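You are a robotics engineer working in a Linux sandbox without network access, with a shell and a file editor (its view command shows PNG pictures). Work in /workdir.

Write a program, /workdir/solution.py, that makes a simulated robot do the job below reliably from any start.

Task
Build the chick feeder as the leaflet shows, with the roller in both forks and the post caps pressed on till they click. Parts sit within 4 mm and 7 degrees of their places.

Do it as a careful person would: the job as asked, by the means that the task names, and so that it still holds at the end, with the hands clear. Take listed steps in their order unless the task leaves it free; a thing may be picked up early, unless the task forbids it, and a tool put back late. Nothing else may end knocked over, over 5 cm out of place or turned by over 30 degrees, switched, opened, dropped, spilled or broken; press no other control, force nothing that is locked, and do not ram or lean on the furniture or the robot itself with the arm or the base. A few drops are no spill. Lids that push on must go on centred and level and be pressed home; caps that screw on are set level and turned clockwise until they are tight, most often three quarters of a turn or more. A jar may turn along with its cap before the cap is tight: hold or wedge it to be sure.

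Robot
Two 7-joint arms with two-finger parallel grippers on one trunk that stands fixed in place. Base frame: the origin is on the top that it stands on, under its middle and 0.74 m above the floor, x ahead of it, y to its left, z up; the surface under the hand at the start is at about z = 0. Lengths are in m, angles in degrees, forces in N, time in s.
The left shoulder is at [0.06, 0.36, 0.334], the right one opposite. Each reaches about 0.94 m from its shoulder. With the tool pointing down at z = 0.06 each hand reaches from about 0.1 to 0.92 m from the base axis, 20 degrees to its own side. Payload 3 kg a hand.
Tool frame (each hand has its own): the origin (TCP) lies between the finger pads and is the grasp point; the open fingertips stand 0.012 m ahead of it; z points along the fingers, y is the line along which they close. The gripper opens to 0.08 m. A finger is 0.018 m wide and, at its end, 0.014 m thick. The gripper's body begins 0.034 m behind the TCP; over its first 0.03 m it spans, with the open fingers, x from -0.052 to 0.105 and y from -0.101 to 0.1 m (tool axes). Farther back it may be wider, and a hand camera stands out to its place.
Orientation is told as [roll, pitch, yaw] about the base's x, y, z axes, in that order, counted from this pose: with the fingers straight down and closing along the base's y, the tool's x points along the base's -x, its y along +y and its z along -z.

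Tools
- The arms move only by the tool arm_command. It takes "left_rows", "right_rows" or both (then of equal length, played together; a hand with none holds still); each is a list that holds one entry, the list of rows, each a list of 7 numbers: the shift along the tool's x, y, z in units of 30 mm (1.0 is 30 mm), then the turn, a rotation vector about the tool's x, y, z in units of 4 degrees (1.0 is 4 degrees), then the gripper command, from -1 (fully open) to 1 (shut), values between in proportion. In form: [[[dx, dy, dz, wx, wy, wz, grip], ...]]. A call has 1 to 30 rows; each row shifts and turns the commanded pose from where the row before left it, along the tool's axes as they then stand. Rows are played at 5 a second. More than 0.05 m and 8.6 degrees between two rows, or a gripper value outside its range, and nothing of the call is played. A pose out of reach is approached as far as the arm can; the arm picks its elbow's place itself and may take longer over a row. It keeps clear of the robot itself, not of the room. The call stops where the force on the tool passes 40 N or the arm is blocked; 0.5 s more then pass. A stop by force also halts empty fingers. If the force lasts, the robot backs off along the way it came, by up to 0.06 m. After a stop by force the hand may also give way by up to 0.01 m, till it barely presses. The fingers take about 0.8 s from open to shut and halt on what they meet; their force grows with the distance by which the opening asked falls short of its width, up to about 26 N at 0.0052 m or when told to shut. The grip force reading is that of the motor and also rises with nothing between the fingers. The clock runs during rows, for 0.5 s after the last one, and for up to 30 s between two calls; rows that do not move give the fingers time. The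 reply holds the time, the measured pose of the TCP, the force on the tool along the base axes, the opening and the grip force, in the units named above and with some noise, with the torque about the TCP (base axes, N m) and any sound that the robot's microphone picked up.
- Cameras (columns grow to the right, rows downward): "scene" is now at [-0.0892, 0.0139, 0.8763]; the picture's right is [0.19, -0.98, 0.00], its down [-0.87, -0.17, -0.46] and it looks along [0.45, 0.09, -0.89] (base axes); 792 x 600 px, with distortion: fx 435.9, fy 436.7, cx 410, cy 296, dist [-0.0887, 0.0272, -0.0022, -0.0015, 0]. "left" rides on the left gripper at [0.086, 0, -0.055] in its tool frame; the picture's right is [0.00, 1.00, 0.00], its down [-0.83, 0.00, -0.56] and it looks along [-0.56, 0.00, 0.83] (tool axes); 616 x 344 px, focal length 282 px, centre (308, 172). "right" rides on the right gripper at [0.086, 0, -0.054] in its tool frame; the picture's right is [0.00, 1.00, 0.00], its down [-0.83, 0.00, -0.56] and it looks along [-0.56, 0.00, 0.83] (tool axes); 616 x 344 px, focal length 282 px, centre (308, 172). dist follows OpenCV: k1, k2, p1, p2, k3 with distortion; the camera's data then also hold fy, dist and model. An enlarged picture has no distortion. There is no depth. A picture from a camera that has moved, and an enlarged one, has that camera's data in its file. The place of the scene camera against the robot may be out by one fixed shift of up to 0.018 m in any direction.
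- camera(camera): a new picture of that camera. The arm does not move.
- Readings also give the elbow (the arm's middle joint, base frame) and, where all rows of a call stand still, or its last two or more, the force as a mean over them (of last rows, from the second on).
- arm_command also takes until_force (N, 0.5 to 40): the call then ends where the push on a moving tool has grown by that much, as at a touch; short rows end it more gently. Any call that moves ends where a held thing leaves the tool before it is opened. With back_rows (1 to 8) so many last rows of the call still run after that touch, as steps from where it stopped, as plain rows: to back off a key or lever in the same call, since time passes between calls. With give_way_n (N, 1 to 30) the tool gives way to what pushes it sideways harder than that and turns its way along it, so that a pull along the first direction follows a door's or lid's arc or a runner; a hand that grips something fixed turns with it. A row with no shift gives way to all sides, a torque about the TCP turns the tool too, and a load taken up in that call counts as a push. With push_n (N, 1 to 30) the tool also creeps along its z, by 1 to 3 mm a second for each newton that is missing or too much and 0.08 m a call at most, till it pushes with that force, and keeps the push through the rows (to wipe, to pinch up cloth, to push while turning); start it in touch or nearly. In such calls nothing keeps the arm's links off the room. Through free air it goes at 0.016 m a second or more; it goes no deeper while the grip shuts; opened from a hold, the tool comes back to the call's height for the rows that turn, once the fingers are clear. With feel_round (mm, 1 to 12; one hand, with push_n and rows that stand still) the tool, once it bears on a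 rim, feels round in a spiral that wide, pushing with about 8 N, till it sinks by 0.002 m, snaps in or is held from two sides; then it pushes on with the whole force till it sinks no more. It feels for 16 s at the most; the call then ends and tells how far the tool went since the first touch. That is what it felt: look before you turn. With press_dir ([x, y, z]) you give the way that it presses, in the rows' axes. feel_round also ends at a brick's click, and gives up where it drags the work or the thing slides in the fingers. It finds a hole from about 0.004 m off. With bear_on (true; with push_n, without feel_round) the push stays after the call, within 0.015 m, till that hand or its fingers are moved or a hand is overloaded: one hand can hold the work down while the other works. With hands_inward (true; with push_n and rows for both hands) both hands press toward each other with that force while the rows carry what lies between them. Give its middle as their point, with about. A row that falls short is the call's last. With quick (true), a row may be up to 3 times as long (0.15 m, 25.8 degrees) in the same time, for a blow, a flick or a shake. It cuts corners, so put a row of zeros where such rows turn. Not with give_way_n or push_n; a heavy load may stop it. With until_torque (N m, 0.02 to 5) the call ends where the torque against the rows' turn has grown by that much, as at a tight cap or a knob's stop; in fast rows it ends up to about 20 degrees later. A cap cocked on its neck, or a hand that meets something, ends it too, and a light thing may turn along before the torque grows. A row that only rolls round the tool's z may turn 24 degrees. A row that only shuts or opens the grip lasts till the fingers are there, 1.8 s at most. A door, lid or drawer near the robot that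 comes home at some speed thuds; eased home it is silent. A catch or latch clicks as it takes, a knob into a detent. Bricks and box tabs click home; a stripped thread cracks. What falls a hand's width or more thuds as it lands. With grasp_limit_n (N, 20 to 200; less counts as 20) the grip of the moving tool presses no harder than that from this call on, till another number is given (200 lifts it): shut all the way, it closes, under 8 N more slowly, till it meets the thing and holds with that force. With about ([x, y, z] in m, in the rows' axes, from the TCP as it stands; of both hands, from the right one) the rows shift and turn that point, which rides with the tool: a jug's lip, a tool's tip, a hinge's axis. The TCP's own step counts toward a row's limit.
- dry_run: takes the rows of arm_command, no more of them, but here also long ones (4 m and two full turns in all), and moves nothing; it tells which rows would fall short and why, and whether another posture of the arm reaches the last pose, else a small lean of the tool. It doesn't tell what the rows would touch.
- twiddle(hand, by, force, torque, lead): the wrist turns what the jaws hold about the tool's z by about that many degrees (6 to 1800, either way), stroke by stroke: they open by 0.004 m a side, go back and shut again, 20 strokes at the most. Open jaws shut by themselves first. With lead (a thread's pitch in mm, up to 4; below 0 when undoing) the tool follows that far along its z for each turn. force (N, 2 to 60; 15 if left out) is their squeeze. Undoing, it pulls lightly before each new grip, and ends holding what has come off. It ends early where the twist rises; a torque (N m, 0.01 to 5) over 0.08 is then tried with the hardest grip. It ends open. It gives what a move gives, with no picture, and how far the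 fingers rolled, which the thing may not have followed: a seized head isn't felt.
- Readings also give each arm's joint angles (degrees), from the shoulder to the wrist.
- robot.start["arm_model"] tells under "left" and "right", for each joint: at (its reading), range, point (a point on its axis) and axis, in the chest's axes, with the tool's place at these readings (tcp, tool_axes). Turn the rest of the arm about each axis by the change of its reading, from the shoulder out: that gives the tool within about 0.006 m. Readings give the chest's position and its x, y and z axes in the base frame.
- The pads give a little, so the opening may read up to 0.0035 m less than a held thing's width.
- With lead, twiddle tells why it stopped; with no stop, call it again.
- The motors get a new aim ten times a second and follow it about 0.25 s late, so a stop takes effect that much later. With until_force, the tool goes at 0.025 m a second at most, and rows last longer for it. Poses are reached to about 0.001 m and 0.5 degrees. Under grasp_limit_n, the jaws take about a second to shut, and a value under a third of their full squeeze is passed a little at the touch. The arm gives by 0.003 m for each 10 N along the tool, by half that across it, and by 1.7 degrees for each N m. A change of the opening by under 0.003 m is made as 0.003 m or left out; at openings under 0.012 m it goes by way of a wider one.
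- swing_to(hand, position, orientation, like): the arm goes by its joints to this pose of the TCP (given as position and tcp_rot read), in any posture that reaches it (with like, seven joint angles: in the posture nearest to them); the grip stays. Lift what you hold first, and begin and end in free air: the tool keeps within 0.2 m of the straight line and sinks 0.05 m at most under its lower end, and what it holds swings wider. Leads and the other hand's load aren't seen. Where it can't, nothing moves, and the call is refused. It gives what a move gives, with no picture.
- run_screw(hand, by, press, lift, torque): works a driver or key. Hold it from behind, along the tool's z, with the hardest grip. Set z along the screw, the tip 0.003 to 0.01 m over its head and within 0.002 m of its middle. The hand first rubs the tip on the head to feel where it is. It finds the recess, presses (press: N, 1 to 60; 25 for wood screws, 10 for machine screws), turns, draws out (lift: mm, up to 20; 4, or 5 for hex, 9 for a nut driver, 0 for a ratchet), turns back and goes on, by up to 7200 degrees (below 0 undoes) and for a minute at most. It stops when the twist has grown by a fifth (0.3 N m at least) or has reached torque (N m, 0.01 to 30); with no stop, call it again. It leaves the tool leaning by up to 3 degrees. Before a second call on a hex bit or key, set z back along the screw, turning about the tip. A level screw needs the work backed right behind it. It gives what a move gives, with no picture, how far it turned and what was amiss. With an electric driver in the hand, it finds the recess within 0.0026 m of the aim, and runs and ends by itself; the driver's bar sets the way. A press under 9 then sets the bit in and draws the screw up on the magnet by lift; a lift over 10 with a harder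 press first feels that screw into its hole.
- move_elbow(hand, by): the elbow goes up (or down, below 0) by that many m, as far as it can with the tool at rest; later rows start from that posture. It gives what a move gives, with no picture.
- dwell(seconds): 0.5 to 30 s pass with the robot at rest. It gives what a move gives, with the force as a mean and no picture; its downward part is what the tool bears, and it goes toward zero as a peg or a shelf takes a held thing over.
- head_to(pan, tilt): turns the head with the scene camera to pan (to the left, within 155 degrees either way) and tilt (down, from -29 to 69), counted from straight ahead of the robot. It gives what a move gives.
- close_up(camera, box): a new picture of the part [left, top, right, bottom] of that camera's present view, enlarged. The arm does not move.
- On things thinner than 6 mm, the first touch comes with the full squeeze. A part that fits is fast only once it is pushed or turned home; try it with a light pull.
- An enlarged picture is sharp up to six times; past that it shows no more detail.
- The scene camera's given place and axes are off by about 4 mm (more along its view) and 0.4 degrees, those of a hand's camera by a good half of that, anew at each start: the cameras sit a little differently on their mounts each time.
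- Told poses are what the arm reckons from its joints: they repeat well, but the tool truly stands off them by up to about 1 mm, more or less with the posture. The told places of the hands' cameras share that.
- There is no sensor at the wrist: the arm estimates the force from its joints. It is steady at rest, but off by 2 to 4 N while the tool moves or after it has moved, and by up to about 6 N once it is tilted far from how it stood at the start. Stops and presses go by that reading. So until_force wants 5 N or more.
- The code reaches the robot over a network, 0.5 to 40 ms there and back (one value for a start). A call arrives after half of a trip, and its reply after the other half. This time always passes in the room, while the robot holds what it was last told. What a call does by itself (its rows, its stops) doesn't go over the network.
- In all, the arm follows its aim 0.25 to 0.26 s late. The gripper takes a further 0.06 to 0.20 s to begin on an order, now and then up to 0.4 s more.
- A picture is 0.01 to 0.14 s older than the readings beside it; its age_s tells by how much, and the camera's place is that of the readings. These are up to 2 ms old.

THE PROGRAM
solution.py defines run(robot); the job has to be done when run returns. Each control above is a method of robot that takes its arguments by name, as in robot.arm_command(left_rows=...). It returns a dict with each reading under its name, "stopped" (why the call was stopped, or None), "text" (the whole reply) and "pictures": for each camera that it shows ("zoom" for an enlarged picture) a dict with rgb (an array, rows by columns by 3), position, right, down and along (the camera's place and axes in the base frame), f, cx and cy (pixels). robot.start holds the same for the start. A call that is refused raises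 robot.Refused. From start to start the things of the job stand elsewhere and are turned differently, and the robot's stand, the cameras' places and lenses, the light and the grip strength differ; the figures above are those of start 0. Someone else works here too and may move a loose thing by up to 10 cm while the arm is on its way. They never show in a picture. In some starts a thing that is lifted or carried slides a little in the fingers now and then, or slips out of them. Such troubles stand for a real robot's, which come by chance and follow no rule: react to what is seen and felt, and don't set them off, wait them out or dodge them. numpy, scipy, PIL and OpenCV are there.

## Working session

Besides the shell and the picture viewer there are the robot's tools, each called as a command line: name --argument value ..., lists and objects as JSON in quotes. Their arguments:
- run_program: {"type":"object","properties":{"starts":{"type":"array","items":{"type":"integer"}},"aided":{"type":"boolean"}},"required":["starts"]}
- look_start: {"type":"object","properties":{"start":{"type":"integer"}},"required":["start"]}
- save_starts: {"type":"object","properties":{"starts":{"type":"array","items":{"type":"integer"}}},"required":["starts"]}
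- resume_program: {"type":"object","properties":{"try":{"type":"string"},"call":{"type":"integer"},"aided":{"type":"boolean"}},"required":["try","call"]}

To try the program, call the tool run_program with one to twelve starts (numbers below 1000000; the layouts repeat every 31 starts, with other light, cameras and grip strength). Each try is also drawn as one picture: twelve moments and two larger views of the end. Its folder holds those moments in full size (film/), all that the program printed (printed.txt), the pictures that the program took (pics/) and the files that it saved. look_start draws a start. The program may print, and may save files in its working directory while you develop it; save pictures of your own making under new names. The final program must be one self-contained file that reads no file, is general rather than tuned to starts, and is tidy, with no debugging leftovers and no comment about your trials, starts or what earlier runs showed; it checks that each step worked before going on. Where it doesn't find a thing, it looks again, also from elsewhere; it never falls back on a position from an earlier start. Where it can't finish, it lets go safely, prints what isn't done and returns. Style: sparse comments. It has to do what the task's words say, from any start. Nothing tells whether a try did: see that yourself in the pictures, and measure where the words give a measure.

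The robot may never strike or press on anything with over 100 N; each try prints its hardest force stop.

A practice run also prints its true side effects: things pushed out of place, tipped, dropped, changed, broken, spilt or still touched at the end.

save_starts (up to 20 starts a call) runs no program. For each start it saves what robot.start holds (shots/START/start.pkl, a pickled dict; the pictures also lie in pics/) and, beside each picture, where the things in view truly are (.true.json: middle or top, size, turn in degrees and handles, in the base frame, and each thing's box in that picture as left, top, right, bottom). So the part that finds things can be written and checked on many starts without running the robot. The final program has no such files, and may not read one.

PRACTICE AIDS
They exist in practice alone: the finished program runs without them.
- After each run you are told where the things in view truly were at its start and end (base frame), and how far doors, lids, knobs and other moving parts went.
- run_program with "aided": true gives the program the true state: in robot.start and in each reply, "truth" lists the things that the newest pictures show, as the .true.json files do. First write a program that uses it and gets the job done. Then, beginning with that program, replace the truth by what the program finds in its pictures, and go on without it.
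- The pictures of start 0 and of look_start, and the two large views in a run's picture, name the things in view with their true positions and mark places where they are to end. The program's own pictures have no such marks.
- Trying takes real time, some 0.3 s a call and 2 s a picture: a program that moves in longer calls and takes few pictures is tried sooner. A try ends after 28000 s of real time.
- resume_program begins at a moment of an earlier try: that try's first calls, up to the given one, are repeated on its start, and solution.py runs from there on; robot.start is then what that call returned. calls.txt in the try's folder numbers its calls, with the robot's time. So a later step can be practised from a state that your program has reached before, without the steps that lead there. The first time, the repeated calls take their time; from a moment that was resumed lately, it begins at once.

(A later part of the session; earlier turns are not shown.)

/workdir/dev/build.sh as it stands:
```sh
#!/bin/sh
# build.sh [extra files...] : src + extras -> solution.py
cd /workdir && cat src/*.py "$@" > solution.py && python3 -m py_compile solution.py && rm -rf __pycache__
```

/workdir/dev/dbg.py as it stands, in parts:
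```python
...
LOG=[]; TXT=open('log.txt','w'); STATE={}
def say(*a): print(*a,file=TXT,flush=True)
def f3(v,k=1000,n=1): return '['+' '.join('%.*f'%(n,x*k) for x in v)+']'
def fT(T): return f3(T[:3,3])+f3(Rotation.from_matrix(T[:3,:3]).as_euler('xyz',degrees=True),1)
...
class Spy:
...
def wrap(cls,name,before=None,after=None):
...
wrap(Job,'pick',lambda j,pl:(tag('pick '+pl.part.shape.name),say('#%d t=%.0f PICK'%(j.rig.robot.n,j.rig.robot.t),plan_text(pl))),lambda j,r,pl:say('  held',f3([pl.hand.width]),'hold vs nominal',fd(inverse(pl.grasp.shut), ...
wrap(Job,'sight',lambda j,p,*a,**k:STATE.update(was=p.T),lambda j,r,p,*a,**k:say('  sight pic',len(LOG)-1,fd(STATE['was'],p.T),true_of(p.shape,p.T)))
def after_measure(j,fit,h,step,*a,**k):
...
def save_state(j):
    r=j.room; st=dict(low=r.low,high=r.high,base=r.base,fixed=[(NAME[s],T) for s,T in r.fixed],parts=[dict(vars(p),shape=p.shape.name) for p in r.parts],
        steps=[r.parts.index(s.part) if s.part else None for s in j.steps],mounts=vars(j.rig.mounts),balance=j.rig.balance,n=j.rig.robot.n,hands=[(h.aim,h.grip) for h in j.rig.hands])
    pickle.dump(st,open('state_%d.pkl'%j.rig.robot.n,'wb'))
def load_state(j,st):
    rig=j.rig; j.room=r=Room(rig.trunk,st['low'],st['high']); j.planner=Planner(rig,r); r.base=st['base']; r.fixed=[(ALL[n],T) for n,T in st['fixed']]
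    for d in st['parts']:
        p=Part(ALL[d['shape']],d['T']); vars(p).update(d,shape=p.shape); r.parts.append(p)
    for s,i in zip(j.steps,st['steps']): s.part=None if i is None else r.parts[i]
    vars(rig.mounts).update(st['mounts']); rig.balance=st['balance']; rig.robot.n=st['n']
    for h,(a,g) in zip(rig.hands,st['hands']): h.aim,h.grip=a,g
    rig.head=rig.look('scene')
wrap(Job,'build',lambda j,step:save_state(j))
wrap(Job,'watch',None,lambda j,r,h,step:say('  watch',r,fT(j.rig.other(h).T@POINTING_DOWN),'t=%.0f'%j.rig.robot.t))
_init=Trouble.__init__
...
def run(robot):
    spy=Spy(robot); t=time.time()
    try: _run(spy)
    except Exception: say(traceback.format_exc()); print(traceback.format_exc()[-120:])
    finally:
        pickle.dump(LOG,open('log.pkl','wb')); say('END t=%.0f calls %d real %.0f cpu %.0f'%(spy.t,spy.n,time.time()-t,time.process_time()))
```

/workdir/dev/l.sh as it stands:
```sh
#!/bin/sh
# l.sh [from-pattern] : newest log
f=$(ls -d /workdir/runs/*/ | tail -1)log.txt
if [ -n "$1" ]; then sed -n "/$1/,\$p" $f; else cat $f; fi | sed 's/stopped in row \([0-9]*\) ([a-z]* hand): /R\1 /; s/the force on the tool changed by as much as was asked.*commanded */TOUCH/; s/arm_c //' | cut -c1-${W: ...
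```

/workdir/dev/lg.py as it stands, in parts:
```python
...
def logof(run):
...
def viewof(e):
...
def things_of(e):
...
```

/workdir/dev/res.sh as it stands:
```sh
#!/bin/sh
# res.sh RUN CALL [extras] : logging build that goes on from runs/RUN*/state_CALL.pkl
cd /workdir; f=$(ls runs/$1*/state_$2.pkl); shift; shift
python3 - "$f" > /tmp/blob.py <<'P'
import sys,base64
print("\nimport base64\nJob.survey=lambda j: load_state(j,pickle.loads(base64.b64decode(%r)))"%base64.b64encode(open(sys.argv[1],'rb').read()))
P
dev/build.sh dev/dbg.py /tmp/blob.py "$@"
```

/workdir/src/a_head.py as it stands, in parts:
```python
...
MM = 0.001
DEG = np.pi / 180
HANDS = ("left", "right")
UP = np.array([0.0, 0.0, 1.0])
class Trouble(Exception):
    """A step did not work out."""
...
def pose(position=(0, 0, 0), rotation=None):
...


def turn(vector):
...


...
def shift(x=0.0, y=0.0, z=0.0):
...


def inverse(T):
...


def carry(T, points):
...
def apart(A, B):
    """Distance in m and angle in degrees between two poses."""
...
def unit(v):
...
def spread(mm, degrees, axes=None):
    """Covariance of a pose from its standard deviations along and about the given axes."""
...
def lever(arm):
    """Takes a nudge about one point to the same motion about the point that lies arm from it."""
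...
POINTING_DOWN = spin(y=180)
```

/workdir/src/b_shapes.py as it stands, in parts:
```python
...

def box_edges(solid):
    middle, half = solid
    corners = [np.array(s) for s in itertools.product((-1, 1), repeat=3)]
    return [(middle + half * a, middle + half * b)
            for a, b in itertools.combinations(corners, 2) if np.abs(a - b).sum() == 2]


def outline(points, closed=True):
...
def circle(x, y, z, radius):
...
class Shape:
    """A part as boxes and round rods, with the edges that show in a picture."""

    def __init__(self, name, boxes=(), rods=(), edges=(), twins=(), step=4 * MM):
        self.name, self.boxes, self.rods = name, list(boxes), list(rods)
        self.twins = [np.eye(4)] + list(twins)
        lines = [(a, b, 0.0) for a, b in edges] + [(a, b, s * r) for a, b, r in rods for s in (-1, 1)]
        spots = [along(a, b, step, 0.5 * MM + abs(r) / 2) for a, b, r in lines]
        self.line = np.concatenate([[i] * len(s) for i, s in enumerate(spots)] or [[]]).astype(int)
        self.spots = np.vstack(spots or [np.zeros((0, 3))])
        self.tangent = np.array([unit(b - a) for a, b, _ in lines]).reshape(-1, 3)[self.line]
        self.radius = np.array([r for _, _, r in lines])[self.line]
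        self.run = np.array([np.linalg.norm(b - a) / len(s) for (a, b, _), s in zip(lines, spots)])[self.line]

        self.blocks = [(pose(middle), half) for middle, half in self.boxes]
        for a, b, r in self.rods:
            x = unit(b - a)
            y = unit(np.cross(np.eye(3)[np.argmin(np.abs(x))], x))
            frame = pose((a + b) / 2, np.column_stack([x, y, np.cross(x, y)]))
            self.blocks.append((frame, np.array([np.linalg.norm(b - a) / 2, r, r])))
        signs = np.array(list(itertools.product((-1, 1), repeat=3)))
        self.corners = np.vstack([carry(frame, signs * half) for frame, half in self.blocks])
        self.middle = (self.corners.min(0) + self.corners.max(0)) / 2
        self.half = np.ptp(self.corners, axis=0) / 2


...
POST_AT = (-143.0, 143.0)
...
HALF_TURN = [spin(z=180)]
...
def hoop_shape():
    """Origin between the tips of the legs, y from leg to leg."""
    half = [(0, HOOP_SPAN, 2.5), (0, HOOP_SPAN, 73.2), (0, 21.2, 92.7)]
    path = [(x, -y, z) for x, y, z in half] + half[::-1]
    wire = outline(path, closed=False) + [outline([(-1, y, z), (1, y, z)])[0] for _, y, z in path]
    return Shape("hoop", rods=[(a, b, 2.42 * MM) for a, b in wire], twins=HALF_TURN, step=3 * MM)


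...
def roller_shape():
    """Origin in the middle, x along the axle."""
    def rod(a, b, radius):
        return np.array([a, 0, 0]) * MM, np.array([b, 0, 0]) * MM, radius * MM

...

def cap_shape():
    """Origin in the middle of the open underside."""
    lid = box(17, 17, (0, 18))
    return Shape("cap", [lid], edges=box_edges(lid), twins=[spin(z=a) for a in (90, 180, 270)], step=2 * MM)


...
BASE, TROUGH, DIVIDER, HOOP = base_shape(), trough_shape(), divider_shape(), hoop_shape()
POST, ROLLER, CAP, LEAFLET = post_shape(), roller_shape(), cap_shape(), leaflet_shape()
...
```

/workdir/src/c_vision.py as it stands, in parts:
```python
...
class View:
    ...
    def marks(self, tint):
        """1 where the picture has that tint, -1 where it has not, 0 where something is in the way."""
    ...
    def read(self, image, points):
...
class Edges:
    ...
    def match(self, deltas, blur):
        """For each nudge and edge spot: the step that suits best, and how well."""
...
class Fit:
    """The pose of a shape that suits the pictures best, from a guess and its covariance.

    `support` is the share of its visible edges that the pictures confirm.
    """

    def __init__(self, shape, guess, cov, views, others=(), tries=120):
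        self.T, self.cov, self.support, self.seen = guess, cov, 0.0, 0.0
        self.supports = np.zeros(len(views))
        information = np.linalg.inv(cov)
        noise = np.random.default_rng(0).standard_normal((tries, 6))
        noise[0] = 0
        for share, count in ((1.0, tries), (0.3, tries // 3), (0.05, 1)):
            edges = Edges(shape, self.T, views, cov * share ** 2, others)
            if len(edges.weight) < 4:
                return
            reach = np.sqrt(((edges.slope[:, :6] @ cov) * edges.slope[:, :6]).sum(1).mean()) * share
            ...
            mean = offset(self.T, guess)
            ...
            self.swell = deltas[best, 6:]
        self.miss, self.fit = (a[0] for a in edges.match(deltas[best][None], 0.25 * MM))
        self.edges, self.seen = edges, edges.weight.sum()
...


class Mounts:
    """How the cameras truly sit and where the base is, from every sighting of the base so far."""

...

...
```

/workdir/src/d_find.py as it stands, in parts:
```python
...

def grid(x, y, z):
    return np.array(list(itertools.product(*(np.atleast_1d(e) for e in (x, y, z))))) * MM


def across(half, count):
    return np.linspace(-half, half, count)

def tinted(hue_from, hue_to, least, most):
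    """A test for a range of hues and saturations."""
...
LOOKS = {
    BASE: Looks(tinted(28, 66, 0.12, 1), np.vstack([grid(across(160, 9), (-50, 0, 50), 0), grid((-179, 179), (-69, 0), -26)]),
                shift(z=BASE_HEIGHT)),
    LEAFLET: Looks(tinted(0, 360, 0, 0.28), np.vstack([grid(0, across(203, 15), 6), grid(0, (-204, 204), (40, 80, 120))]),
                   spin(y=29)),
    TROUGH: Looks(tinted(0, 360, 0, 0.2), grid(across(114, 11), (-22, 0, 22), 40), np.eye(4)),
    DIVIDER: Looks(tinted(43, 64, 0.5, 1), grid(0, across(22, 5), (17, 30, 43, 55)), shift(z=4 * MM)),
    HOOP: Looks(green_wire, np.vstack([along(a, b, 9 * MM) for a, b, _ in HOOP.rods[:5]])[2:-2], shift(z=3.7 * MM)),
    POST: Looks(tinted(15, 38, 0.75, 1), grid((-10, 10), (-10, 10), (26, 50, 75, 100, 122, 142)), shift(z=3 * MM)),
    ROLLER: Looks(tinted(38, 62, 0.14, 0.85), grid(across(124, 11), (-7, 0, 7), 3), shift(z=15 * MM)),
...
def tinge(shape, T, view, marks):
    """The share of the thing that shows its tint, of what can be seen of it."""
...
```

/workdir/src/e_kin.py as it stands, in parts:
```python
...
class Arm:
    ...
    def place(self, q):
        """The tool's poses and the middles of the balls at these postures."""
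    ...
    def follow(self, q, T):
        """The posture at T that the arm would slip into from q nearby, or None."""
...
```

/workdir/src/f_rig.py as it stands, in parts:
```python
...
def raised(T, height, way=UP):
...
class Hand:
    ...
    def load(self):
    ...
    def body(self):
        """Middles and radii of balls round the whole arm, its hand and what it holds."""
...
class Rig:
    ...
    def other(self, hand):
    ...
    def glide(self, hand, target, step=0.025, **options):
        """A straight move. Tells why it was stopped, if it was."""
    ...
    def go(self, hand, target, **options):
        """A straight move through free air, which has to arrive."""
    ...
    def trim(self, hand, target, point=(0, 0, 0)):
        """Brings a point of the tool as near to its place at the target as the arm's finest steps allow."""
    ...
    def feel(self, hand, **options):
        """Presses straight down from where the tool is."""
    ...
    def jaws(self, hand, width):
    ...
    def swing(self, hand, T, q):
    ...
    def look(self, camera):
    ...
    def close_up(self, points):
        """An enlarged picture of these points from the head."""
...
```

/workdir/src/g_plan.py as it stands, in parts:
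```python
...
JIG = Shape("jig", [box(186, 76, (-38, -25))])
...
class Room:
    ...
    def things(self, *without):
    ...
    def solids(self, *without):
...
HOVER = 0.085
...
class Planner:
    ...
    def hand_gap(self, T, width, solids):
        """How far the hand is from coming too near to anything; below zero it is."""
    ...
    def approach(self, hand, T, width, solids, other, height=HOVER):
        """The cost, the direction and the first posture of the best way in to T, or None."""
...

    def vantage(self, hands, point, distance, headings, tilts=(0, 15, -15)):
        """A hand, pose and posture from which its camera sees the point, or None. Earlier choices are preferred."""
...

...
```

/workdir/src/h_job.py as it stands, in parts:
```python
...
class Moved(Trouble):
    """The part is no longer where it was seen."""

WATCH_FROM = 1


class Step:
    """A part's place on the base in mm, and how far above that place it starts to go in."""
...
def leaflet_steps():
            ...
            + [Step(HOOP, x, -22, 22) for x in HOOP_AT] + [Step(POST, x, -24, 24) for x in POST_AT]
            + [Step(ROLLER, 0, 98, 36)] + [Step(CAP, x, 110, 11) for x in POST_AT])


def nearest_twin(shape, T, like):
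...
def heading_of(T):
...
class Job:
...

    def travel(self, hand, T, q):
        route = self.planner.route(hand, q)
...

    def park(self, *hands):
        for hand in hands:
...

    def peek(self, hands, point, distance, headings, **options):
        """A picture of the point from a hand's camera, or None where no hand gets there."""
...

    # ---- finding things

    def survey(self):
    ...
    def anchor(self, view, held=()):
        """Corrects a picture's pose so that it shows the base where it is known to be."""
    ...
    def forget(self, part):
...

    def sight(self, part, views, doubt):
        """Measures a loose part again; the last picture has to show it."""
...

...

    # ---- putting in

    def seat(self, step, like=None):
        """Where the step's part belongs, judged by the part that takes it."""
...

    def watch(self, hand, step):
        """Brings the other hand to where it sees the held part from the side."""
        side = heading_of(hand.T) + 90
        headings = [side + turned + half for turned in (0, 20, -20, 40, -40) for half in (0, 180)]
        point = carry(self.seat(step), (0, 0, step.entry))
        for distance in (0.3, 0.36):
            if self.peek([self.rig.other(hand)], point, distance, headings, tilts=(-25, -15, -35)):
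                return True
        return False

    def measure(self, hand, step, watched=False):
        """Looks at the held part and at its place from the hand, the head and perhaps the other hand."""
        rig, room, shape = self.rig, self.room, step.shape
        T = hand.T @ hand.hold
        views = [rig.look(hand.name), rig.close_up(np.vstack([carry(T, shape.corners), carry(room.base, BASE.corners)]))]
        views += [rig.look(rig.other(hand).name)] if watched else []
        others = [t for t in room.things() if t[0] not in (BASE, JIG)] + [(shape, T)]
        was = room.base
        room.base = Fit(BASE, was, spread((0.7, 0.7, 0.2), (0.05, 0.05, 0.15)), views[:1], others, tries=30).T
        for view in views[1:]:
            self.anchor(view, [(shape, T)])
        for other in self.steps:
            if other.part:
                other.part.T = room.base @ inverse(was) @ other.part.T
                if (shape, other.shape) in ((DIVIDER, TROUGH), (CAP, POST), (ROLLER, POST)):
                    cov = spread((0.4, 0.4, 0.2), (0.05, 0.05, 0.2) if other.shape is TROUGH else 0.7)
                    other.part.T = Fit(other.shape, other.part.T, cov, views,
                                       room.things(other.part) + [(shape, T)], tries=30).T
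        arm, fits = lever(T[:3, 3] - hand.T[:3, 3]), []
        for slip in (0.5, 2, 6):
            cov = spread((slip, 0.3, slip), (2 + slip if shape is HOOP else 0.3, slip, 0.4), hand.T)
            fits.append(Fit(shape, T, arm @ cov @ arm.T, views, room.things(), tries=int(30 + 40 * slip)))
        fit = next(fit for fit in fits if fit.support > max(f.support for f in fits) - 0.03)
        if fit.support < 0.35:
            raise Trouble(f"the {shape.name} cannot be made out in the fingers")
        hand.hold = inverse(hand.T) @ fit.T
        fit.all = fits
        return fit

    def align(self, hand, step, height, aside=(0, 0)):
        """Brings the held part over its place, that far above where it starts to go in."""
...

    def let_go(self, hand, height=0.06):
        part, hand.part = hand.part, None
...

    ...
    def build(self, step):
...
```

View /workdir/dev/m.png

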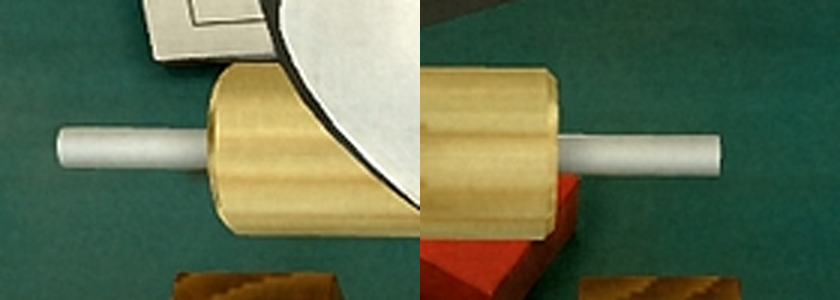

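```bash
cd /workdir && python3 - <<'E'
p='src/b_shapes.py'; s=open(p).read()
s=s.replace('''    """A part as boxes and round rods, with the edges that show in a picture."""

    def __init__(self, name, boxes=(), rods=(), edges=(), twins=(), step=4 * MM):''','''    """A part as boxes and round rods, with the sharp edges and the rounded rims that show in a picture."""

    def __init__(self, name, boxes=(), rods=(), edges=(), rims=(), twins=(), step=4 * MM):''')
s=s.replace("for a, b, r in rods for s in (-1, 1)]","for a, b, r in [*rods, *rims] for s in (-1, 1)]")
s=s.replace('''    wire = outline(path, closed=False) + [outline([(-1, y, z), (1, y, z)])[0] for _, y, z in path]
    return Shape("hoop", rods=[(a, b, 2.42 * MM) for a, b in wire], twins=HALF_TURN, step=3 * MM)
''','''    rods = [(a, b, 2.42 * MM) for a, b in outline(path, closed=False)]
    rims = [(*grid((-1, 1), y, z), 2.42 * MM) for _, y, z in path]
    return Shape("hoop", rods=rods, rims=rims, twins=HALF_TURN, step=3 * MM)
''')
old=s[s.index("    def rod(a, b, radius):"):s.index("def cap_shape")]
new='''    rods = [(*grid(ends, 0, 0), radius * MM) for ends, radius in (((-128.5, 128.5), 13), ((-153, -128.5), 3), ((128.5, 153), 3))]
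    rims = [(a[::-1], b[::-1], rounding * MM) for x, radius, rounding in ((127.5, 11.8, 1.0), (152.5, 2.4, 0.5))
            for side in (-1, 1) for a, b in circle(0, 0, side * x, radius)]
    return Shape("roller", rods=rods, rims=rims, twins=HALF_TURN)


'''
s=s.replace(old,new)
s=s.replace('''def box_edges(solid):''','''def grid(x, y, z):
    """Points in m from coordinates in mm."""
    return np.array(list(itertools.product(*(np.atleast_1d(e) for e in (x, y, z))))) * MM


def box_edges(solid):''')
open(p,'w').write(s)
p='src/d_find.py'; s=open(p).read()
s=s.replace('''def grid(x, y, z):
    return np.array(list(itertools.product(*(np.atleast_1d(e) for e in (x, y, z))))) * MM


''','').replace("HOOP.rods[:5]]","HOOP.rods]").replace("tinted(15, 38, 0.75, 1)","tinted(15, 41, 0.72, 1)")
open(p,'w').write(s)
p='src/c_vision.py'; s=open(p).read()
s=s.replace('''    `support` is the share of its visible edges that the pictures confirm.
''','''    `support` is the share of its visible edges that the pictures confirm, `supports` the same for each picture,
    `lengthwise` for the edges that tell where it lies along its own x.
''')
s=s.replace("self.T, self.cov, self.support, self.seen = guess, cov, 0.0, 0.0","self.T, self.cov, self.support, self.lengthwise = guess, cov, 0.0, 0.0")
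old=s[s.index("        self.miss, self.fit = "):s.index("class Mounts")]
new='''        confirmed = edges.match(deltas[best][None], 0.25 * MM)[1][0] * edges.weight
        self.support = confirmed.sum() / edges.weight.sum()
        self.supports = np.bincount(edges.view, confirmed, len(views)) / (
            np.bincount(edges.view, edges.weight, len(views)) + 1e-9)
        telling = (edges.slope[:, :3] @ self.T[:3, 0]) ** 2
        self.lengthwise = (confirmed @ telling + 0.2) / (edges.weight @ telling + 0.4)


'''
s=s.replace(old,new)
open(p,'w').write(s)
E
cd dev && cat > t20.py <<'E'
from lg import *
L=logof('019')
for k in (162,165,171,186):
    e=L[k]; P,H=things_of(e); T=H[0][1]; Th=e['hands']['right'][0]
    w,h=viewof(e),viewof(L[k+1]); oth=[p for p in P if p[0] is not BASE]+[(ROLLER,T)]
    b=Fit(BASE,e['base'],spread((0.7,0.7,0.2),(0.05,0.05,0.15)),[w],oth,tries=30).T
    h.T=b@inverse(Fit(BASE,b,spread(1,.1),[h],oth,tries=30).T)@h.T
    tr=[x for x in e['truth'] if 'roller' in x['name']][0]['centre']
    for dx in (0,15,60):
      out=[]
      for slip in(.5,2,6):
        f=Fit(ROLLER,T@shift(x=dx*MM),spread((slip,.3,slip),(.3,slip,.4),Th),[w,h],P,tries=int(30+40*slip)); out+=[np.round((f.T[:3,3]-tr)*1000,1),round(f.support,2),round(f.lengthwise,2),'|']
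      print(k,dx,*out)
E
python3 t20.py; sed -n 1,40p t11.py
```

```text
162 0 [ 0.1 -4.2  1.2] 0.54 0.14 | [ 0.1 -0.5  1.7] 0.62 0.46 | [ 0.1 -0.4  1.7] 0.62 0.45 |
162 15 [  0.  -19.2   0.8] 0.48 0.14 | [  0.1 -21.5   1.2] 0.5 0.27 | [  0.1 -21.5   1.2] 0.5 0.27 |
162 60 [  0.  -64.1   1. ] 0.51 0.5 | [  0.  -64.1   1.4] 0.52 0.5 | [  0.  -64.2   1.6] 0.52 0.5 |
165 0 [-0.1 -4.2  1.5] 0.68 0.15 | [-0.2 -1.2  1.8] 0.77 0.47 | [-0.2 -1.1  1.9] 0.78 0.52 |
165 15 [ -0.2 -19.2   1.4] 0.43 0.18 | [ -0.2 -22.1   1.9] 0.45 0.24 | [-0.2 -1.1  1.9] 0.79 0.54 |
165 60 [ -0.2 -64.2   1.5] 0.56 0.5 | [ -0.2 -64.2   1.7] 0.56 0.5 | [ -0.2 -64.2   1.8] 0.56 0.5 |
171 0 [-0.3 -4.1  0.6] 0.59 0.07 | [-0.3 -0.9  1.5] 0.79 0.57 | [-0.3 -0.9  1.6] 0.79 0.57 |
171 15 [ -0.4 -18.9  -1.5] 0.43 0.06 | [ -0.3 -21.   -1. ] 0.44 0.14 | [ -0.4 -23.7  -1. ] 0.49 0.4 |
171 60 [ -0.4 -63.6  -7.4] 0.68 0.5 | [ -0.4 -63.6  -7.1] 0.67 0.5 | [ -0.4 -63.6  -6.9] 0.67 0.5 |
186 0 [-0.1 -3.3  0.8] 0.58 0.08 | [-0.1  1.7  1.6] 0.78 0.78 | [-0.1  1.7  1.8] 0.78 0.78 |
186 15 [ -0.2 -18.3   0.8] 0.55 0.12 | [ -0.1 -18.4   1.4] 0.57 0.2 | [ -0.1 -18.4   1.9] 0.57 0.21 |
186 60 [ -0.2 -63.3   0.7] 0.59 0.5 | [ -0.2 -63.3   1.2] 0.6 0.5 | [ -0.2 -63.3   1.4] 0.61 0.5 |
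from t10 import *
def report(sh,fits,P):
    out=[]
    tr=[T for s,T in P if s is sh]
    for f in fits:
        if not tr: out.append('?%.2f'%f.support); continue
        d=[(apart(f.T@w,T),) for T in tr for w in sh.twins]; e=min(d,key=lambda a:a[0][0]*1000+a[0][1]/3)[0]
        out.append('%.2f,%.2f/%.0fmm/%.0f'%(f.support,f.tinge,e[0]*1000,e[1]))
    return '%s(%d) '%(sh.name,len(tr))+' '.join(out)
for s in map(int,sys.argv[1:]):
    v,L=survey(s); t=time.time()
    P=placed(L[0]['truth'])
    lo,hi=table_top(v)
    on=lambda p:((p[:,:2]>lo)&(p[:,:2]<hi)).all(1)
    b=find(BASE,v,on); print(s,lo,hi,report(BASE,b,P),end=' ')
    B=[T for sh,T in P if sh is BASE][0]; b=min((b[0].T@w for w in BASE.twins),key=lambda T:apart(T,B)[1])
    v.T=B@inverse(b)@v.T; v.balance=colour_balance(v,B); others=[(BASE,B)]
    lf=find(LEAFLET,v,on,others); x=([x for x in things(s%31) if x['name']=='leaflet']+[dict(centre=0,yaw=0)])[0]
    print(v.balance,[('%.2f'%f.support,(f.T@spin(y=-29)@shift(0.0945))[:2,3]) for f in lf],x['centre'])
    v.blockers+=[(LEAFLET,lf[0].T)]
    o=[report(sh,find(sh,v,on,others,n+1),P) for sh,n in ((TROUGH,1),(DIVIDER,2),(POST,2),(ROLLER,1),(CAP,2),(HOOP,5))]
    print('  ',' | '.join(o[:3]),'\n  ',' | '.join(o[3:]),'%.1fs'%(time.time()-t))
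```

```bash
cd /workdir && python3 - <<'E'
p='src/h_job.py'; s=open(p).read()
s=s.replace("WATCH_FROM = 1\n\n\n","")
s=s.replace("[Step(CAP, x, 110, 11) for x in POST_AT]","[Step(CAP, x, 113, 8) for x in POST_AT]")
old=s[s.index("    def travel("):s.index("    def park(")]
new='''    def travel(self, hand, T, q, route=None):
        """Swings to the pose T in the posture q. Returns the postures that lead back."""
        route, back = route or self.planner.route(hand, q), []
        if route is None:
            raise Trouble(f"there is no clear way for the {hand.name} arm")
        for via in route:
            back.insert(0, hand.q)
            tools = hand.arm.place(np.linspace(hand.q, via, 9))[0][:, :3, 3]
            bow = np.linalg.norm(tools - np.linspace(tools[0], tools[-1], 9), axis=1).max()
            if bow > 0.15 or tools[:, 2].min() < min(tools[0, 2], tools[-1, 2]) - 0.035:
                middle = (hand.q + via) / 2
                self.rig.swing(hand, hand.arm.place(middle[None])[0][0], middle)
            self.rig.swing(hand, T if via is route[-1] else hand.arm.place(via[None])[0][0], via)
        return back

'''
s=s.replace(old,new)
old=s[s.index("    def peek("):s.index("    # ---- finding things")]
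new='''    def peek(self, hands, point, distance, headings, tilts=(0, 15, -15), come_back=False):
        """A picture of the point from a hand's camera, or None where no hand gets there."""
        found = self.planner.vantage(hands, point, distance, headings, tilts)
        if found is None:
            return None
        hand, T, q = found
        start = hand.aim
        try:
            back = self.travel(hand, T, q)
        except Trouble:
            return None
        view = self.rig.look(hand.name)
        if come_back:
            self.travel(hand, start, back[-1], back)
        return view

'''
s=s.replace(old,new)
old=s[s.index("    def sight("):s.index("    # ---- putting in")]
new='''    def sight(self, hand, part, views, doubt):
        """Adds a picture from the hand to the views and measures the loose part again."""
        shape, view = part.shape, self.rig.look(hand.name)
        views.append(view)
        if shape is ROLLER:
            views = [self.rig.close_up(carry(part.T, shape.corners))] + views
        lean = 2.0 if shape is HOOP else 0.3
        radius = np.hypot(*shape.half[:2]) / MM
        cov = spread((doubt, doubt, 1.0), (lean, lean, min(doubt / radius / DEG, 6.0)))
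        fit = Fit(shape, part.T, cov, views, self.room.things(part))
        there = fit.supports[-1] > 0.52 - 0.25 * tinge(shape, fit.T, view, view.marks(LOOKS[shape].tint))
        if not there or (shape is ROLLER and fit.lengthwise < 0.25):
            self.forget(part)
            raise Moved(f"the {shape.name} has been moved")
        part.T = fit.T
        return fit

    # ---- picking up

    def pick(self, plan):
        rig, planner, (_, part, hand, grasp, _) = self.rig, self.planner, plan
        self.park(rig.other(hand))
        found = planner.approach(hand, part.T @ grasp.T, grasp.opening, self.room.solids(), rig.other(hand).body())
        if found is None:
            raise Trouble(f"the {part.shape.name} cannot be reached")
        _, way, q = found

        def over(height):
            return raised(part.T @ grasp.T, height, way)

        rig.jaws(hand, grasp.opening)
        self.travel(hand, over(HOVER), q)
        hand.way_out, views = hand.aim, []
        self.sight(hand, part, views, 3.0)
        for side in (-0.06, 0.06) * (grasp.width < 0.01):  # thin parts are seen edge on from straight above
            T = hand.aim @ shift(y=side)
            if planner.hand_gap(T, hand.width, self.room.solids()) > 0.01 and hand.arm.follow(hand.q, T) is not None:
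                rig.go(hand, T)
                self.sight(hand, part, views, 2.0)
                rig.go(hand, over(HOVER - 0.02))
                break
        if planner.hand_gap(over(0), grasp.opening, self.room.solids()) < -1.5 * MM:
            raise Moved(f"the {part.shape.name} lies otherwise than it seemed")
        rig.go(hand, over(0.035))
        self.sight(hand, part, views, 1.5)
        rig.trim(hand, over(0.035))
        if rig.glide(hand, raised(hand.aim, -0.035, way), step=0.004, until_force=7):
            raise Trouble(f"the fingers met something beside the {part.shape.name}")
        self.sight(hand, part, views, 1.0)
        rig.trim(hand, over(0))
        rig.jaws(hand, 0)
        if not -3.5 * MM < hand.width - grasp.width < 2.5 * MM:
            raise Trouble(f"the {part.shape.name} was not gripped well")
        hand.part, hand.held_width, part.held = part, hand.width, True
        hand.hold = inverse(hand.T) @ part.T @ grasp.T @ inverse(grasp.shut)
        lift = 0.008 if part.shape in (TROUGH, CAP) else 0.03
        if rig.glide(hand, raised(hand.aim, lift), step=0.006):
            raise Trouble(f"the {part.shape.name} does not come up")
        rig.go(hand, raised(hand.aim, HOVER - lift, way))
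        hand.way_out = None

'''
s=s.replace(old,new)
old=s[s.index("    def watch("):s.index("    def let_go(")]
new='''    def watch(self, hand, step):
        """A picture of the held part from the side, by the other hand, if that gets there."""
        side = heading_of(hand.T) + 90
        headings = [side + turned + half for turned in (0, 20, -20, 40, -40) for half in (0, 180)]
        point = carry(self.seat(step), (0, 0, step.entry))
        for distance in (0.3, 0.36):
            view = self.peek([self.rig.other(hand)], point, distance, headings, (-25, -15, -35), come_back=True)
            if view:
                return [view]
        return []

    def measure(self, hand, step, watched=False):
        """Looks at the held part and at its place from the hand, the head and perhaps the other hand."""
        rig, room, shape = self.rig, self.room, step.shape
        views = self.watch(hand, step) if watched else []
        T = hand.T @ hand.hold
        views[:0] = rig.look(hand.name), rig.close_up(np.vstack([carry(T, shape.corners), carry(room.base, BASE.corners)]))
        others = [t for t in room.things() if t[0] not in (BASE, JIG)] + [(shape, T)]
        was = room.base
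        room.base = Fit(BASE, was, spread((0.7, 0.7, 0.2), (0.05, 0.05, 0.15)), views[:1], others, tries=30).T
        for view in views[1:]:
            self.anchor(view, [(shape, T)])
        for part in (part for part in room.parts if part.built):
            part.T = room.base @ inverse(was) @ part.T
        taker = self.taker(step)
        if taker:
            cov = spread((0.4, 0.4, 0.2), (0.05, 0.05, 0.2) if taker.shape is TROUGH else 0.35)
            taker.part.T = Fit(taker.shape, taker.part.T, cov, views, room.things(taker.part) + [(shape, T)], tries=30).T
        arm, fits = lever(T[:3, 3] - hand.T[:3, 3]), []
        for slip in (0.5, 2, 6):
            cov = spread((slip, 0.3, slip), (2 + slip if shape is HOOP else 0.3, slip, 0.4), hand.T)
            fits.append(Fit(shape, T, arm @ cov @ arm.T, views, room.things(), tries=int(30 + 40 * slip)))
        fit = next(fit for fit in fits if fit.support > max(f.support for f in fits) - 0.03)
        if fit.support < 0.35:
            raise Trouble(f"the {shape.name} cannot be made out in the fingers")
        hand.hold = inverse(hand.T) @ fit.T
        fit.all = fits
        return fit

    def mouth(self, hand, step):
        """The pose in which the held part starts to go in."""
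        return raised(self.seat(step, hand.T @ hand.hold), step.entry)

    def bring(self, hand, T):
        """Moves the held part to the pose T, finely."""
        target = T @ inverse(hand.hold)
        distance, angle = apart(hand.T, target)
        if distance > 3 * MM or angle > 2:
            self.rig.go(hand, target, step=0.012)
        self.rig.trim(hand, target, hand.hold[:3, 3])

    def height(self, hand, step):
        return (hand.T @ hand.hold)[2, 3] - self.seat(step)[2, 3]

    def lower(self, hand, step, to, force=6):
        """Lowers the held part to that height above its place. Tells whether it touched on the way."""
        down = self.height(hand, step) - to
        return bool(self.rig.glide(hand, raised(hand.aim, -down), step=0.0012, until_force=force))

    def hook(self, hand, step, corner):
        """Dips one corner of a square part past the rim, draws it against its mate and sets the part straight."""
        mouth, way = self.mouth(hand, step), np.append(corner, 0.0)
        pivot, inward = 13 * MM * way, way * (1 if step.shape is POST else -1)

        def tilted(aside, depth, angle):
            lean = pose(rotation=turn(unit(np.cross(UP, way)) * angle * DEG))
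            return mouth @ shift(*pivot + (aside * inward - depth * UP) * MM) @ lean @ shift(*-pivot)

        self.bring(hand, tilted(-2, -3, 10))
        for stage in ((-2, 2, 10), (2, 2, 10), (2.5, 2.5, 5), (2.5, 4, 0)):
            if self.rig.glide(hand, tilted(*stage) @ inverse(hand.hold), step=0.003, until_force=7):
                return
        self.rig.glide(hand, tilted(0, 4.5, 0) @ inverse(hand.hold), step=0.003, until_force=7)

    def enter(self, hand, step, attempt):
        """Gets the held part a little way in. Tells whether it went."""
        if step.shape in (POST, CAP) and attempt >= (step.shape is POST):
            outward = np.sign(self.mouth(hand, step)[:3, 0] @ (self.seat(step) - self.room.base)[:3, 3])
            self.hook(hand, step, (outward, (-1) ** attempt))
        else:
            probe = (0, 0, 0, 1.3, -1.3, 0, 2.6, -2.6)[attempt] * MM * (step.shape is HOOP)
            self.bring(hand, raised(self.mouth(hand, step), 3 * MM) @ shift(y=probe))
            self.lower(hand, step, step.entry - 6 * MM)
            if step.shape in (TROUGH, DIVIDER) and self.height(hand, step) > step.entry - 4 * MM:
                self.rig.feel(hand, push_n=10, feel_round=3)
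        return self.height(hand, step) < step.entry - 3.3 * MM

    def insert(self, hand, step):
        rig = self.rig
        for attempt in range(8):
            self.measure(hand, step)
            self.bring(hand, raised(self.mouth(hand, step), 4 * MM))
            self.measure(hand, step, watched=attempt in (2, 5))
            rig.heard = ""
            if self.enter(hand, step, attempt):
                self.lower(hand, step, -3 * MM, force=10)
                if step.shape is CAP and self.height(hand, step) < 3.5 * MM:
                    rig.glide(hand, raised(hand.aim, -12 * MM), step=0.001, until_force=24)
                self.measure(hand, step)
                distance, angle = apart(hand.T @ hand.hold, self.seat(step, hand.T @ hand.hold))
                if distance < 3.5 * MM and angle < 4:
                    return
            rig.glide(hand, raised(hand.aim, step.entry + 6 * MM - self.height(hand, step)), step=0.005)
        raise Trouble(f"the {step.shape.name} does not go in")

'''
s=s.replace(old,new)
old=s[s.index("    def seat(self"):s.index("    def watch(")]
new='''    def taker(self, step):
        """The step already done whose part takes this step's part, unless the base does."""
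        takers = [s for s in self.steps if s.part and s.shape is {DIVIDER: TROUGH, CAP: POST}.get(step.shape)]
        return min(takers, key=lambda s: apart(s.place, step.place)[0], default=None)

    def seat(self, step, like=None):
        """Where the step's part belongs; of poses that look the same, the one most like the given one."""
        T, taker = self.room.base @ step.place, self.taker(step)
        if taker:
            T = nearest_twin(taker.shape, taker.part.T, self.room.base) @ inverse(taker.place) @ step.place
        return T if like is None else nearest_twin(step.shape, T, like)

'''
s=s.replace(old,new)
open(p,'w').write(s)
p='src/g_plan.py'; s=open(p).read()
s=s.replace("def vantage(self, hands, point, distance, headings, tilts=(0, 15, -15)):","def vantage(self, hands, point, distance, headings, tilts):")
open(p,'w').write(s)
p='dev/dbg.py'; s=open(p).read()
s=s.replace("""wrap(Job,'sight',lambda j,p,*a,**k:STATE.update(was=p.T),lambda j,r,p,*a,**k:say('  sight pic',len(LOG)-1,""","""wrap(Job,'sight',lambda j,h,p,*a,**k:STATE.update(was=p.T),lambda j,r,h,p,*a,**k:say('  sight pic',len(LOG)-1,'%.2f %.2f'%(r.supports[-1],r.lengthwise),""")
s=s.replace("say('  watch',r,fT(j.rig.other(h).T@POINTING_DOWN),'t=%.0f'%j.rig.robot.t))","say('  watch',len(r),'t=%.0f'%j.rig.robot.t))\nwrap(Job,'enter',None,lambda j,r,h,step,a:say('  enter',a,r,'%.1f'%((j.height(h,step)-step.entry)*1000)))")
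open(p,'w').write(s)
E
cat > dev/x6.py <<'E'

def _work(self):
    self.survey(); rig=self.rig
    step=next(s for s in self.steps if not s.part)
    self.park(*rig.hands)
    def insert(hand,step):
        rng=np.random.default_rng(1)
        for k in range(12):
            self.measure(hand, step); self.bring(hand, raised(self.mouth(hand, step), 4 * MM)); self.measure(hand, step)
            err=rng.uniform(-1.6,1.6,2)*MM; hold=hand.hold; hand.hold=hold@shift(*err)
            say('TRY',k,f3(err)); ok=self.enter(hand,step,k+1); hand.hold=hold
            if ok: self.lower(hand,step,step.entry-(7 if step.shape is CAP else 15)*MM,force=6)
            self.measure(hand,step)
            rig.glide(hand, raised(hand.aim, step.entry + 6 * MM - self.height(hand, step)), step=0.005)
        Job.insert(self,hand,step)
    self.insert=insert; self.build(step)
Job.work=_work
E
ls runs/019*/state*; dev/res.sh 019 487 dev/x6.py
```

```text
runs/019_start0/state_100.pkl
runs/019_start0/state_142.pkl
runs/019_start0/state_182.pkl
runs/019_start0/state_214.pkl
runs/019_start0/state_246.pkl
runs/019_start0/state_281.pkl
runs/019_start0/state_31.pkl
runs/019_start0/state_315.pkl
runs/019_start0/state_354.pkl
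runs/019_start0/state_371.pkl
runs/019_start0/state_386.pkl
runs/019_start0/state_419.pkl
runs/019_start0/state_487.pkl
runs/019_start0/state_496.pkl
runs/019_start0/state_560.pkl
runs/019_start0/state_60.pkl
```

```bash
cd /workdir && dev/res.sh 019 496 dev/x6.py
```

```text
(no output)
```

resume_program --try "019_start0" --call 496 --aided true

```text
start 0: the program ran to its end; ended at 556 s after 0 calls; force stops 0; side effects: none; picture: runs/020_start0/film.png
truly, at the start (base frame, m): feed trough middle [0.217, 0.078, 0.02], turned 73.0 degrees; wire hoop middle [0.415, -0.15, 0.052], turned -90.0 degrees; wire hoop middle [0.415, -0.194, 0.052], turned -90.0 degrees; wire hoop middle [0.415, -0.238, 0.052], turned -90.0 degrees; wire hoop middle [0.415, -0.282, 0.052], turned -90.0 degrees; wire hoop middle [0.415, -0.326, 0.052], turned -90.0 degrees; trough divider middle [0.28, -0.15, 0.033], turned -90.0 degrees; forked post middle [0.375, 0.48, 0.076], turned -90.0 degrees; trough divider middle [0.28, -0.2, 0.033], turned -90.0 degrees; forked post middle [0.375, 0.405, 0.076], turned -90.0 degrees; guard roller middle [0.34, 0.335, 0.017], turned 0.0 degrees; post cap middle [0.511, -0.026, 0.009], turned -123.0 degrees; post cap middle [0.275, -0.345, 0.009], turned -86.0 degrees; leaflet middle [0.667, 0.109, 0.133], turned -85.0 degrees; feeder base middle [0.385, 0.09, 0.019], turned -90.0 degrees
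truly, at the end (base frame, m): feed trough middle [0.385, 0.091, 0.051], turned 90.0 degrees; wire hoop middle [0.385, -0.006, 0.064], turned -90.0 degrees; wire hoop middle [0.386, 0.091, 0.064], turned -90.0 degrees; wire hoop middle [0.385, 0.042, 0.064], turned -90.0 degrees; wire hoop middle [0.385, 0.138, 0.064], turned -90.0 degrees; wire hoop middle [0.385, 0.186, 0.064], turned -90.0 degrees; trough divider middle [0.385, 0.067, 0.063], turned -90.0 degrees; forked post middle [0.385, -0.054, 0.087], turned 90.0 degrees; trough divider middle [0.385, 0.114, 0.063], turned -90.0 degrees; forked post middle [0.385, 0.234, 0.087], turned -90.0 degrees; guard roller middle [0.385, 0.093, 0.136], turned -90.0 degrees; post cap middle [0.511, -0.026, 0.009], turned -123.0 degrees; post cap middle [0.275, -0.345, 0.009], turned -86.0 degrees
pictures"][hand.name]["position"])
                                       ~~~~~~~~~~~~~~~~~^^^^^^^^^^^
KeyError: 'left'
```

```bash
cd /workdir && dev/l.sh | grep -E "TRY|enter|lower|!!|BUILT|TOUCH|heard|Error|END" | cut -c1-130 | paste -sd' ' | sed 's/TRY/\nTRY/g' | cut -c1-420
```

```text
KeyError: 'left' END t=0 calls 0 real 0 cpu 1
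```

```bash
cd /workdir && cat > dev/res.sh <<'E'
#!/bin/sh
# res.sh RUN CALL [extras] : logging build that goes on from runs/RUN*/state_CALL.pkl
cd /workdir; f=$(ls runs/$1*/state_$2.pkl); shift; shift
python3 - "$f" > /tmp/blob.py <<'P'
import sys,base64,pickle,os,numpy as np
st=pickle.load(open(sys.argv[1],'rb'))
if 'lens' not in st:
    L=pickle.load(open(os.path.dirname(sys.argv[1])+'/log.pkl','rb'))
    st['lens']=[(np.linalg.inv(e['hands'][n][0])@np.r_[e['position'],1])[:3] for n in('left','right') for e in [next(e for e in L if e['cam']==n)]]
print("\nimport base64\nRESUME=pickle.loads(base64.b64decode(%r))\nJob.survey=lambda j: load_state(j,RESUME)"%base64.b64encode(pickle.dumps(st)))
P
dev/build.sh dev/dbg.py /tmp/blob.py "$@"
E
python3 - <<'E'
p='dev/dbg.py'; s=open(p).read()
s=s.replace("n=j.rig.robot.n,","n=j.rig.robot.n,lens=[h.lens for h in j.rig.hands],")
s=s.replace("    rig.head=rig.look('scene')","    for h,l in zip(rig.hands,st['lens']): h.lens=l\n    rig.head=rig.look('scene')")
s=s.replace("    spy=Spy(robot); t=time.time()\n","""    spy=Spy(robot); t=time.time()
    if 'RESUME' in globals(): spy.start=dict(robot.start,**robot.dwell(seconds=0.5)); spy.start['pictures']={n:dict(position=(0,0,0)) for n in HANDS}; RESUME['n']+=1
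""")
open(p,'w').write(s)
E
dev/res.sh 019 496 dev/x6.py
```

```text
(no output)
```

resume_program --try "019_start0" --call 496 --aided true

```text
start 0: the program ran to its end; ended at 757 s after 257 calls; force stops 0; side effects: none; picture: runs/021_start0/film.png
truly, at the start (base frame, m): feed trough middle [0.217, 0.078, 0.02], turned 73.0 degrees; wire hoop middle [0.415, -0.15, 0.052], turned -90.0 degrees; wire hoop middle [0.415, -0.194, 0.052], turned -90.0 degrees; wire hoop middle [0.415, -0.238, 0.052], turned -90.0 degrees; wire hoop middle [0.415, -0.282, 0.052], turned -90.0 degrees; wire hoop middle [0.415, -0.326, 0.052], turned -90.0 degrees; trough divider middle [0.28, -0.15, 0.033], turned -90.0 degrees; forked post middle [0.375, 0.48, 0.076], turned -90.0 degrees; trough divider middle [0.28, -0.2, 0.033], turned -90.0 degrees; forked post middle [0.375, 0.405, 0.076], turned -90.0 degrees; guard roller middle [0.34, 0.335, 0.017], turned 0.0 degrees; post cap middle [0.511, -0.026, 0.009], turned -123.0 degrees; post cap middle [0.275, -0.345, 0.009], turned -86.0 degrees; leaflet middle [0.667, 0.109, 0.133], turned -85.0 degrees; feeder base middle [0.385, 0.09, 0.019], turned -90.0 degrees
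truly, at the end (base frame, m): feed trough middle [0.385, 0.091, 0.051], turned 90.0 degrees; wire hoop middle [0.385, -0.006, 0.064], turned -90.0 degrees; wire hoop middle [0.386, 0.092, 0.064], turned -90.0 degrees; wire hoop middle [0.385, 0.042, 0.064], turned -90.0 degrees; wire hoop middle [0.386, 0.138, 0.064], turned -90.0 degrees; wire hoop middle [0.385, 0.186, 0.064], turned -90.0 degrees; trough divider middle [0.385, 0.067, 0.063], turned -90.0 degrees; forked post middle [0.386, -0.053, 0.087], turned 90.0 degrees; trough divider middle [0.385, 0.114, 0.063], turned -90.0 degrees; forked post middle [0.385, 0.233, 0.087], turned -90.0 degrees; guard roller middle [0.385, 0.089, 0.136], turned -90.0 degrees; post cap middle [0.511, -0.026, 0.009], turned -123.0 degrees; post cap middle [0.386, -0.053, 0.16], turned -90.0 degrees; feeder base middle [0.385, 0.09, 0.019], turned -90.0 degrees; leaflet middle [0.667, 0.109, 0.133], turned -85.0 degrees
```

```bash
cd /workdir && dev/l.sh | grep -E "TRY|enter|lower|!!|BUILT|TOUCH|heard|Error|END" | cut -c1-130 | paste -sd' ' | sed 's/TRY/\nTRY/g' | cut -c1-420
```

```text
TRY 0 [0.0 1.4]   #526 t=586 l {'until_force': 7} [384.1 -53.2 173.0] F [1.3, 2.0, 1.6] w 0.0331 R6 TOUCHp    enter 1 False -1.1 
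TRY 1 [-1.1 1.4]   enter 2 True -4.5   lower ->0.4 (entry 8) False 
TRY 2 [-0.6 -0.2]   enter 3 True -4.3   lower ->0.3 (entry 8) False 
TRY 3 [1.0 -0.3]   enter 4 True -4.6   lower ->0.7 (entry 8) False 
TRY 4 [0.2 -1.5]   enter 5 True -5.3   lower ->1.7 (entry 8) False 
TRY 5 [0.8 0.1]   enter 6 True -4.9   lower ->0.8 (entry 8) False 
TRY 6 [-0.5 0.9]   #629 t=663 l {'until_force': 7} [383.8 -52.3 173.3] F [1.1, 2.2, 0.6] w 0.0331 R6 TOUCHp    enter 7 False -1.1 
TRY 7 [-0.6 -0.1]   enter 8 True -5.4   lower ->1.5 (entry 8) False 
TRY 8 [-1.2 -0.3]   enter 9 True -5.5   lower ->1.4 (entry 8) False 
TRY 9 [-0.9 -0.8]   enter 10 False -1.7 
TRY 10 [0.8 -0.7]   enter 11 False -1.4 
TRY 11 [-0.0 1.5]   enter 12 False -1.0   #730 t=736 l {'until_force': 7} [385.6 -51.0 173.3] F [1.6, 0.6, 0.5] w 0.0331 R6 TOUCHp    enter 0 False -1.3   enter 1 True -4.7   lower ->-0.4 (entry 8) False   #748 t=754 l {'until_force': 24} [384.1 -54.0 164.8] F [0.4, 1.7, 1.7] w 0.0331 R13 TOUCH['heard: snap']   BUILT cap [0.21 1.58 -1.09][-0.06 -0.30 0.23] err[-1.3 0.6 -0.8] tilt 0 END t=757 calls 753 real 256 cpu 19
```

```bash
cd /workdir && python3 - <<'E'
p='src/h_job.py'; s=open(p).read()
old=s[s.index("    def hook("):s.index("    def insert(")]
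new='''    def hook(self, hand, step, side):
        """From a touch on the rim: dips one corner of a square part, draws it against its mate, sets the part straight."""
        mouth = raised(self.mouth(hand, step), self.height(hand, step) - step.entry)
        way = np.array([np.sign(mouth[:3, 0] @ (mouth - self.room.base)[:3, 3]), side, 0])
        pivot, inward = 13 * MM * way, way * (1 if step.shape is POST else -1)

        def tilted(aside, depth, angle):
            lean = pose(rotation=turn(unit(np.cross(UP, way)) * angle * DEG))
            return mouth @ shift(*pivot + (aside * inward - depth * UP) * MM) @ lean @ shift(*-pivot) @ inverse(hand.hold)

        self.rig.glide(hand, raised(hand.aim, 4 * MM))
        self.rig.glide(hand, tilted(-2, -3, 14), step=0.01)
        self.rig.trim(hand, tilted(-2, -3, 14), hand.hold[:3, 3])
        for stage in ((-2, 3.3, 14), (2, 3.3, 14), (2.3, 3.6, 7), (2.3, 4.2, 0), (0, 4.6, 0)):
            if self.rig.glide(hand, tilted(*stage), step=0.004, until_force=8):
                return

    def enter(self, hand, step, attempt):
        """Gets the held part a little way in. Tells whether it went."""
        def blocked():
            return self.height(hand, step) > step.entry - 3.3 * MM

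        probe = (0, 0, 0, 1.3, -1.3, 0, 2.6, -2.6)[attempt] * MM * (step.shape is HOOP)
        self.bring(hand, raised(self.mouth(hand, step), 3 * MM) @ shift(y=probe))
        self.lower(hand, step, step.entry - 6 * MM)
        if blocked() and step.shape in (TROUGH, DIVIDER):
            self.rig.feel(hand, push_n=10, feel_round=3)
        elif blocked() and step.shape in (POST, CAP):
            self.hook(hand, step, (-1) ** attempt)
        return not blocked()

'''
s=s.replace(old,new)
open(p,'w').write(s)
E
sed -i 's/ok=self.enter(hand,step,k+1)/ok=self.enter(hand,step,k%2)/' dev/x6.py; dev/res.sh 019 496 dev/x6.py; cp solution.py /tmp/cap.py; cat > dev/tr.sh <<'E'
/workdir/dev/l.sh | grep -E "TRY|enter|lower|!!|BUILT|TOUCH|heard|Error|END" | sed 's/#[0-9]* t=[0-9]* . //; s/until_force//; s/(entry [0-9]*)//; s/w 0.0[0-9]*//; s/  */ /g' | cut -c1-130 | paste -sd' ' | sed 's/TRY/\nTRY/g' | cut -c1-420
E
chmod +x dev/tr.sh
```

```text
(no output)
```

resume_program --try "019_start0" --call 496 --aided true

```text
start 0: the program ran to its end; ended at 798 s after 292 calls; force stops 0; side effects: none; picture: runs/022_start0/film.png
truly, at the start (base frame, m): feed trough middle [0.217, 0.078, 0.02], turned 73.0 degrees; wire hoop middle [0.415, -0.15, 0.052], turned -90.0 degrees; wire hoop middle [0.415, -0.194, 0.052], turned -90.0 degrees; wire hoop middle [0.415, -0.238, 0.052], turned -90.0 degrees; wire hoop middle [0.415, -0.282, 0.052], turned -90.0 degrees; wire hoop middle [0.415, -0.326, 0.052], turned -90.0 degrees; trough divider middle [0.28, -0.15, 0.033], turned -90.0 degrees; forked post middle [0.375, 0.48, 0.076], turned -90.0 degrees; trough divider middle [0.28, -0.2, 0.033], turned -90.0 degrees; forked post middle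 [0.375, 0.405, 0.076], turned -90.0 degrees; guard roller middle [0.34, 0.335, 0.017], turned 0.0 degrees; post cap middle [0.511, -0.026, 0.009], turned -123.0 degrees; post cap middle [0.275, -0.345, 0.009], turned -86.0 degrees; leaflet middle [0.667, 0.109, 0.133], turned -85.0 degrees; feeder base middle [0.385, 0.09, 0.019], turned -90.0 degrees
truly, at the end (base frame, m): feed trough middle [0.385, 0.091, 0.051], turned 90.0 degrees; wire hoop middle [0.385, -0.006, 0.064], turned -90.0 degrees; wire hoop middle [0.386, 0.092, 0.064], turned -90.0 degrees; wire hoop middle [0.385, 0.042, 0.064], turned -90.0 degrees; wire hoop middle [0.386, 0.138, 0.064], turned -90.0 degrees; wire hoop middle [0.385, 0.186, 0.064], turned -90.0 degrees; trough divider middle [0.385, 0.067, 0.063], turned -90.0 degrees; forked post middle [0.385, -0.053, 0.087], turned 90.0 degrees; trough divider middle [0.385, 0.114, 0.063], turned -90.0 degrees; forked post middle [0.385, 0.233, 0.087], turned -90.0 degrees; guard roller middle [0.385, 0.088, 0.136], turned -90.0 degrees; post cap middle [0.511, -0.026, 0.009], turned -123.0 degrees; post cap middle [0.385, -0.053, 0.16], turned -90.0 degrees; feeder base middle [0.385, 0.09, 0.019], turned -90.0 degrees; leaflet middle [0.667, 0.109, 0.133], turned -85.0 degrees
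```

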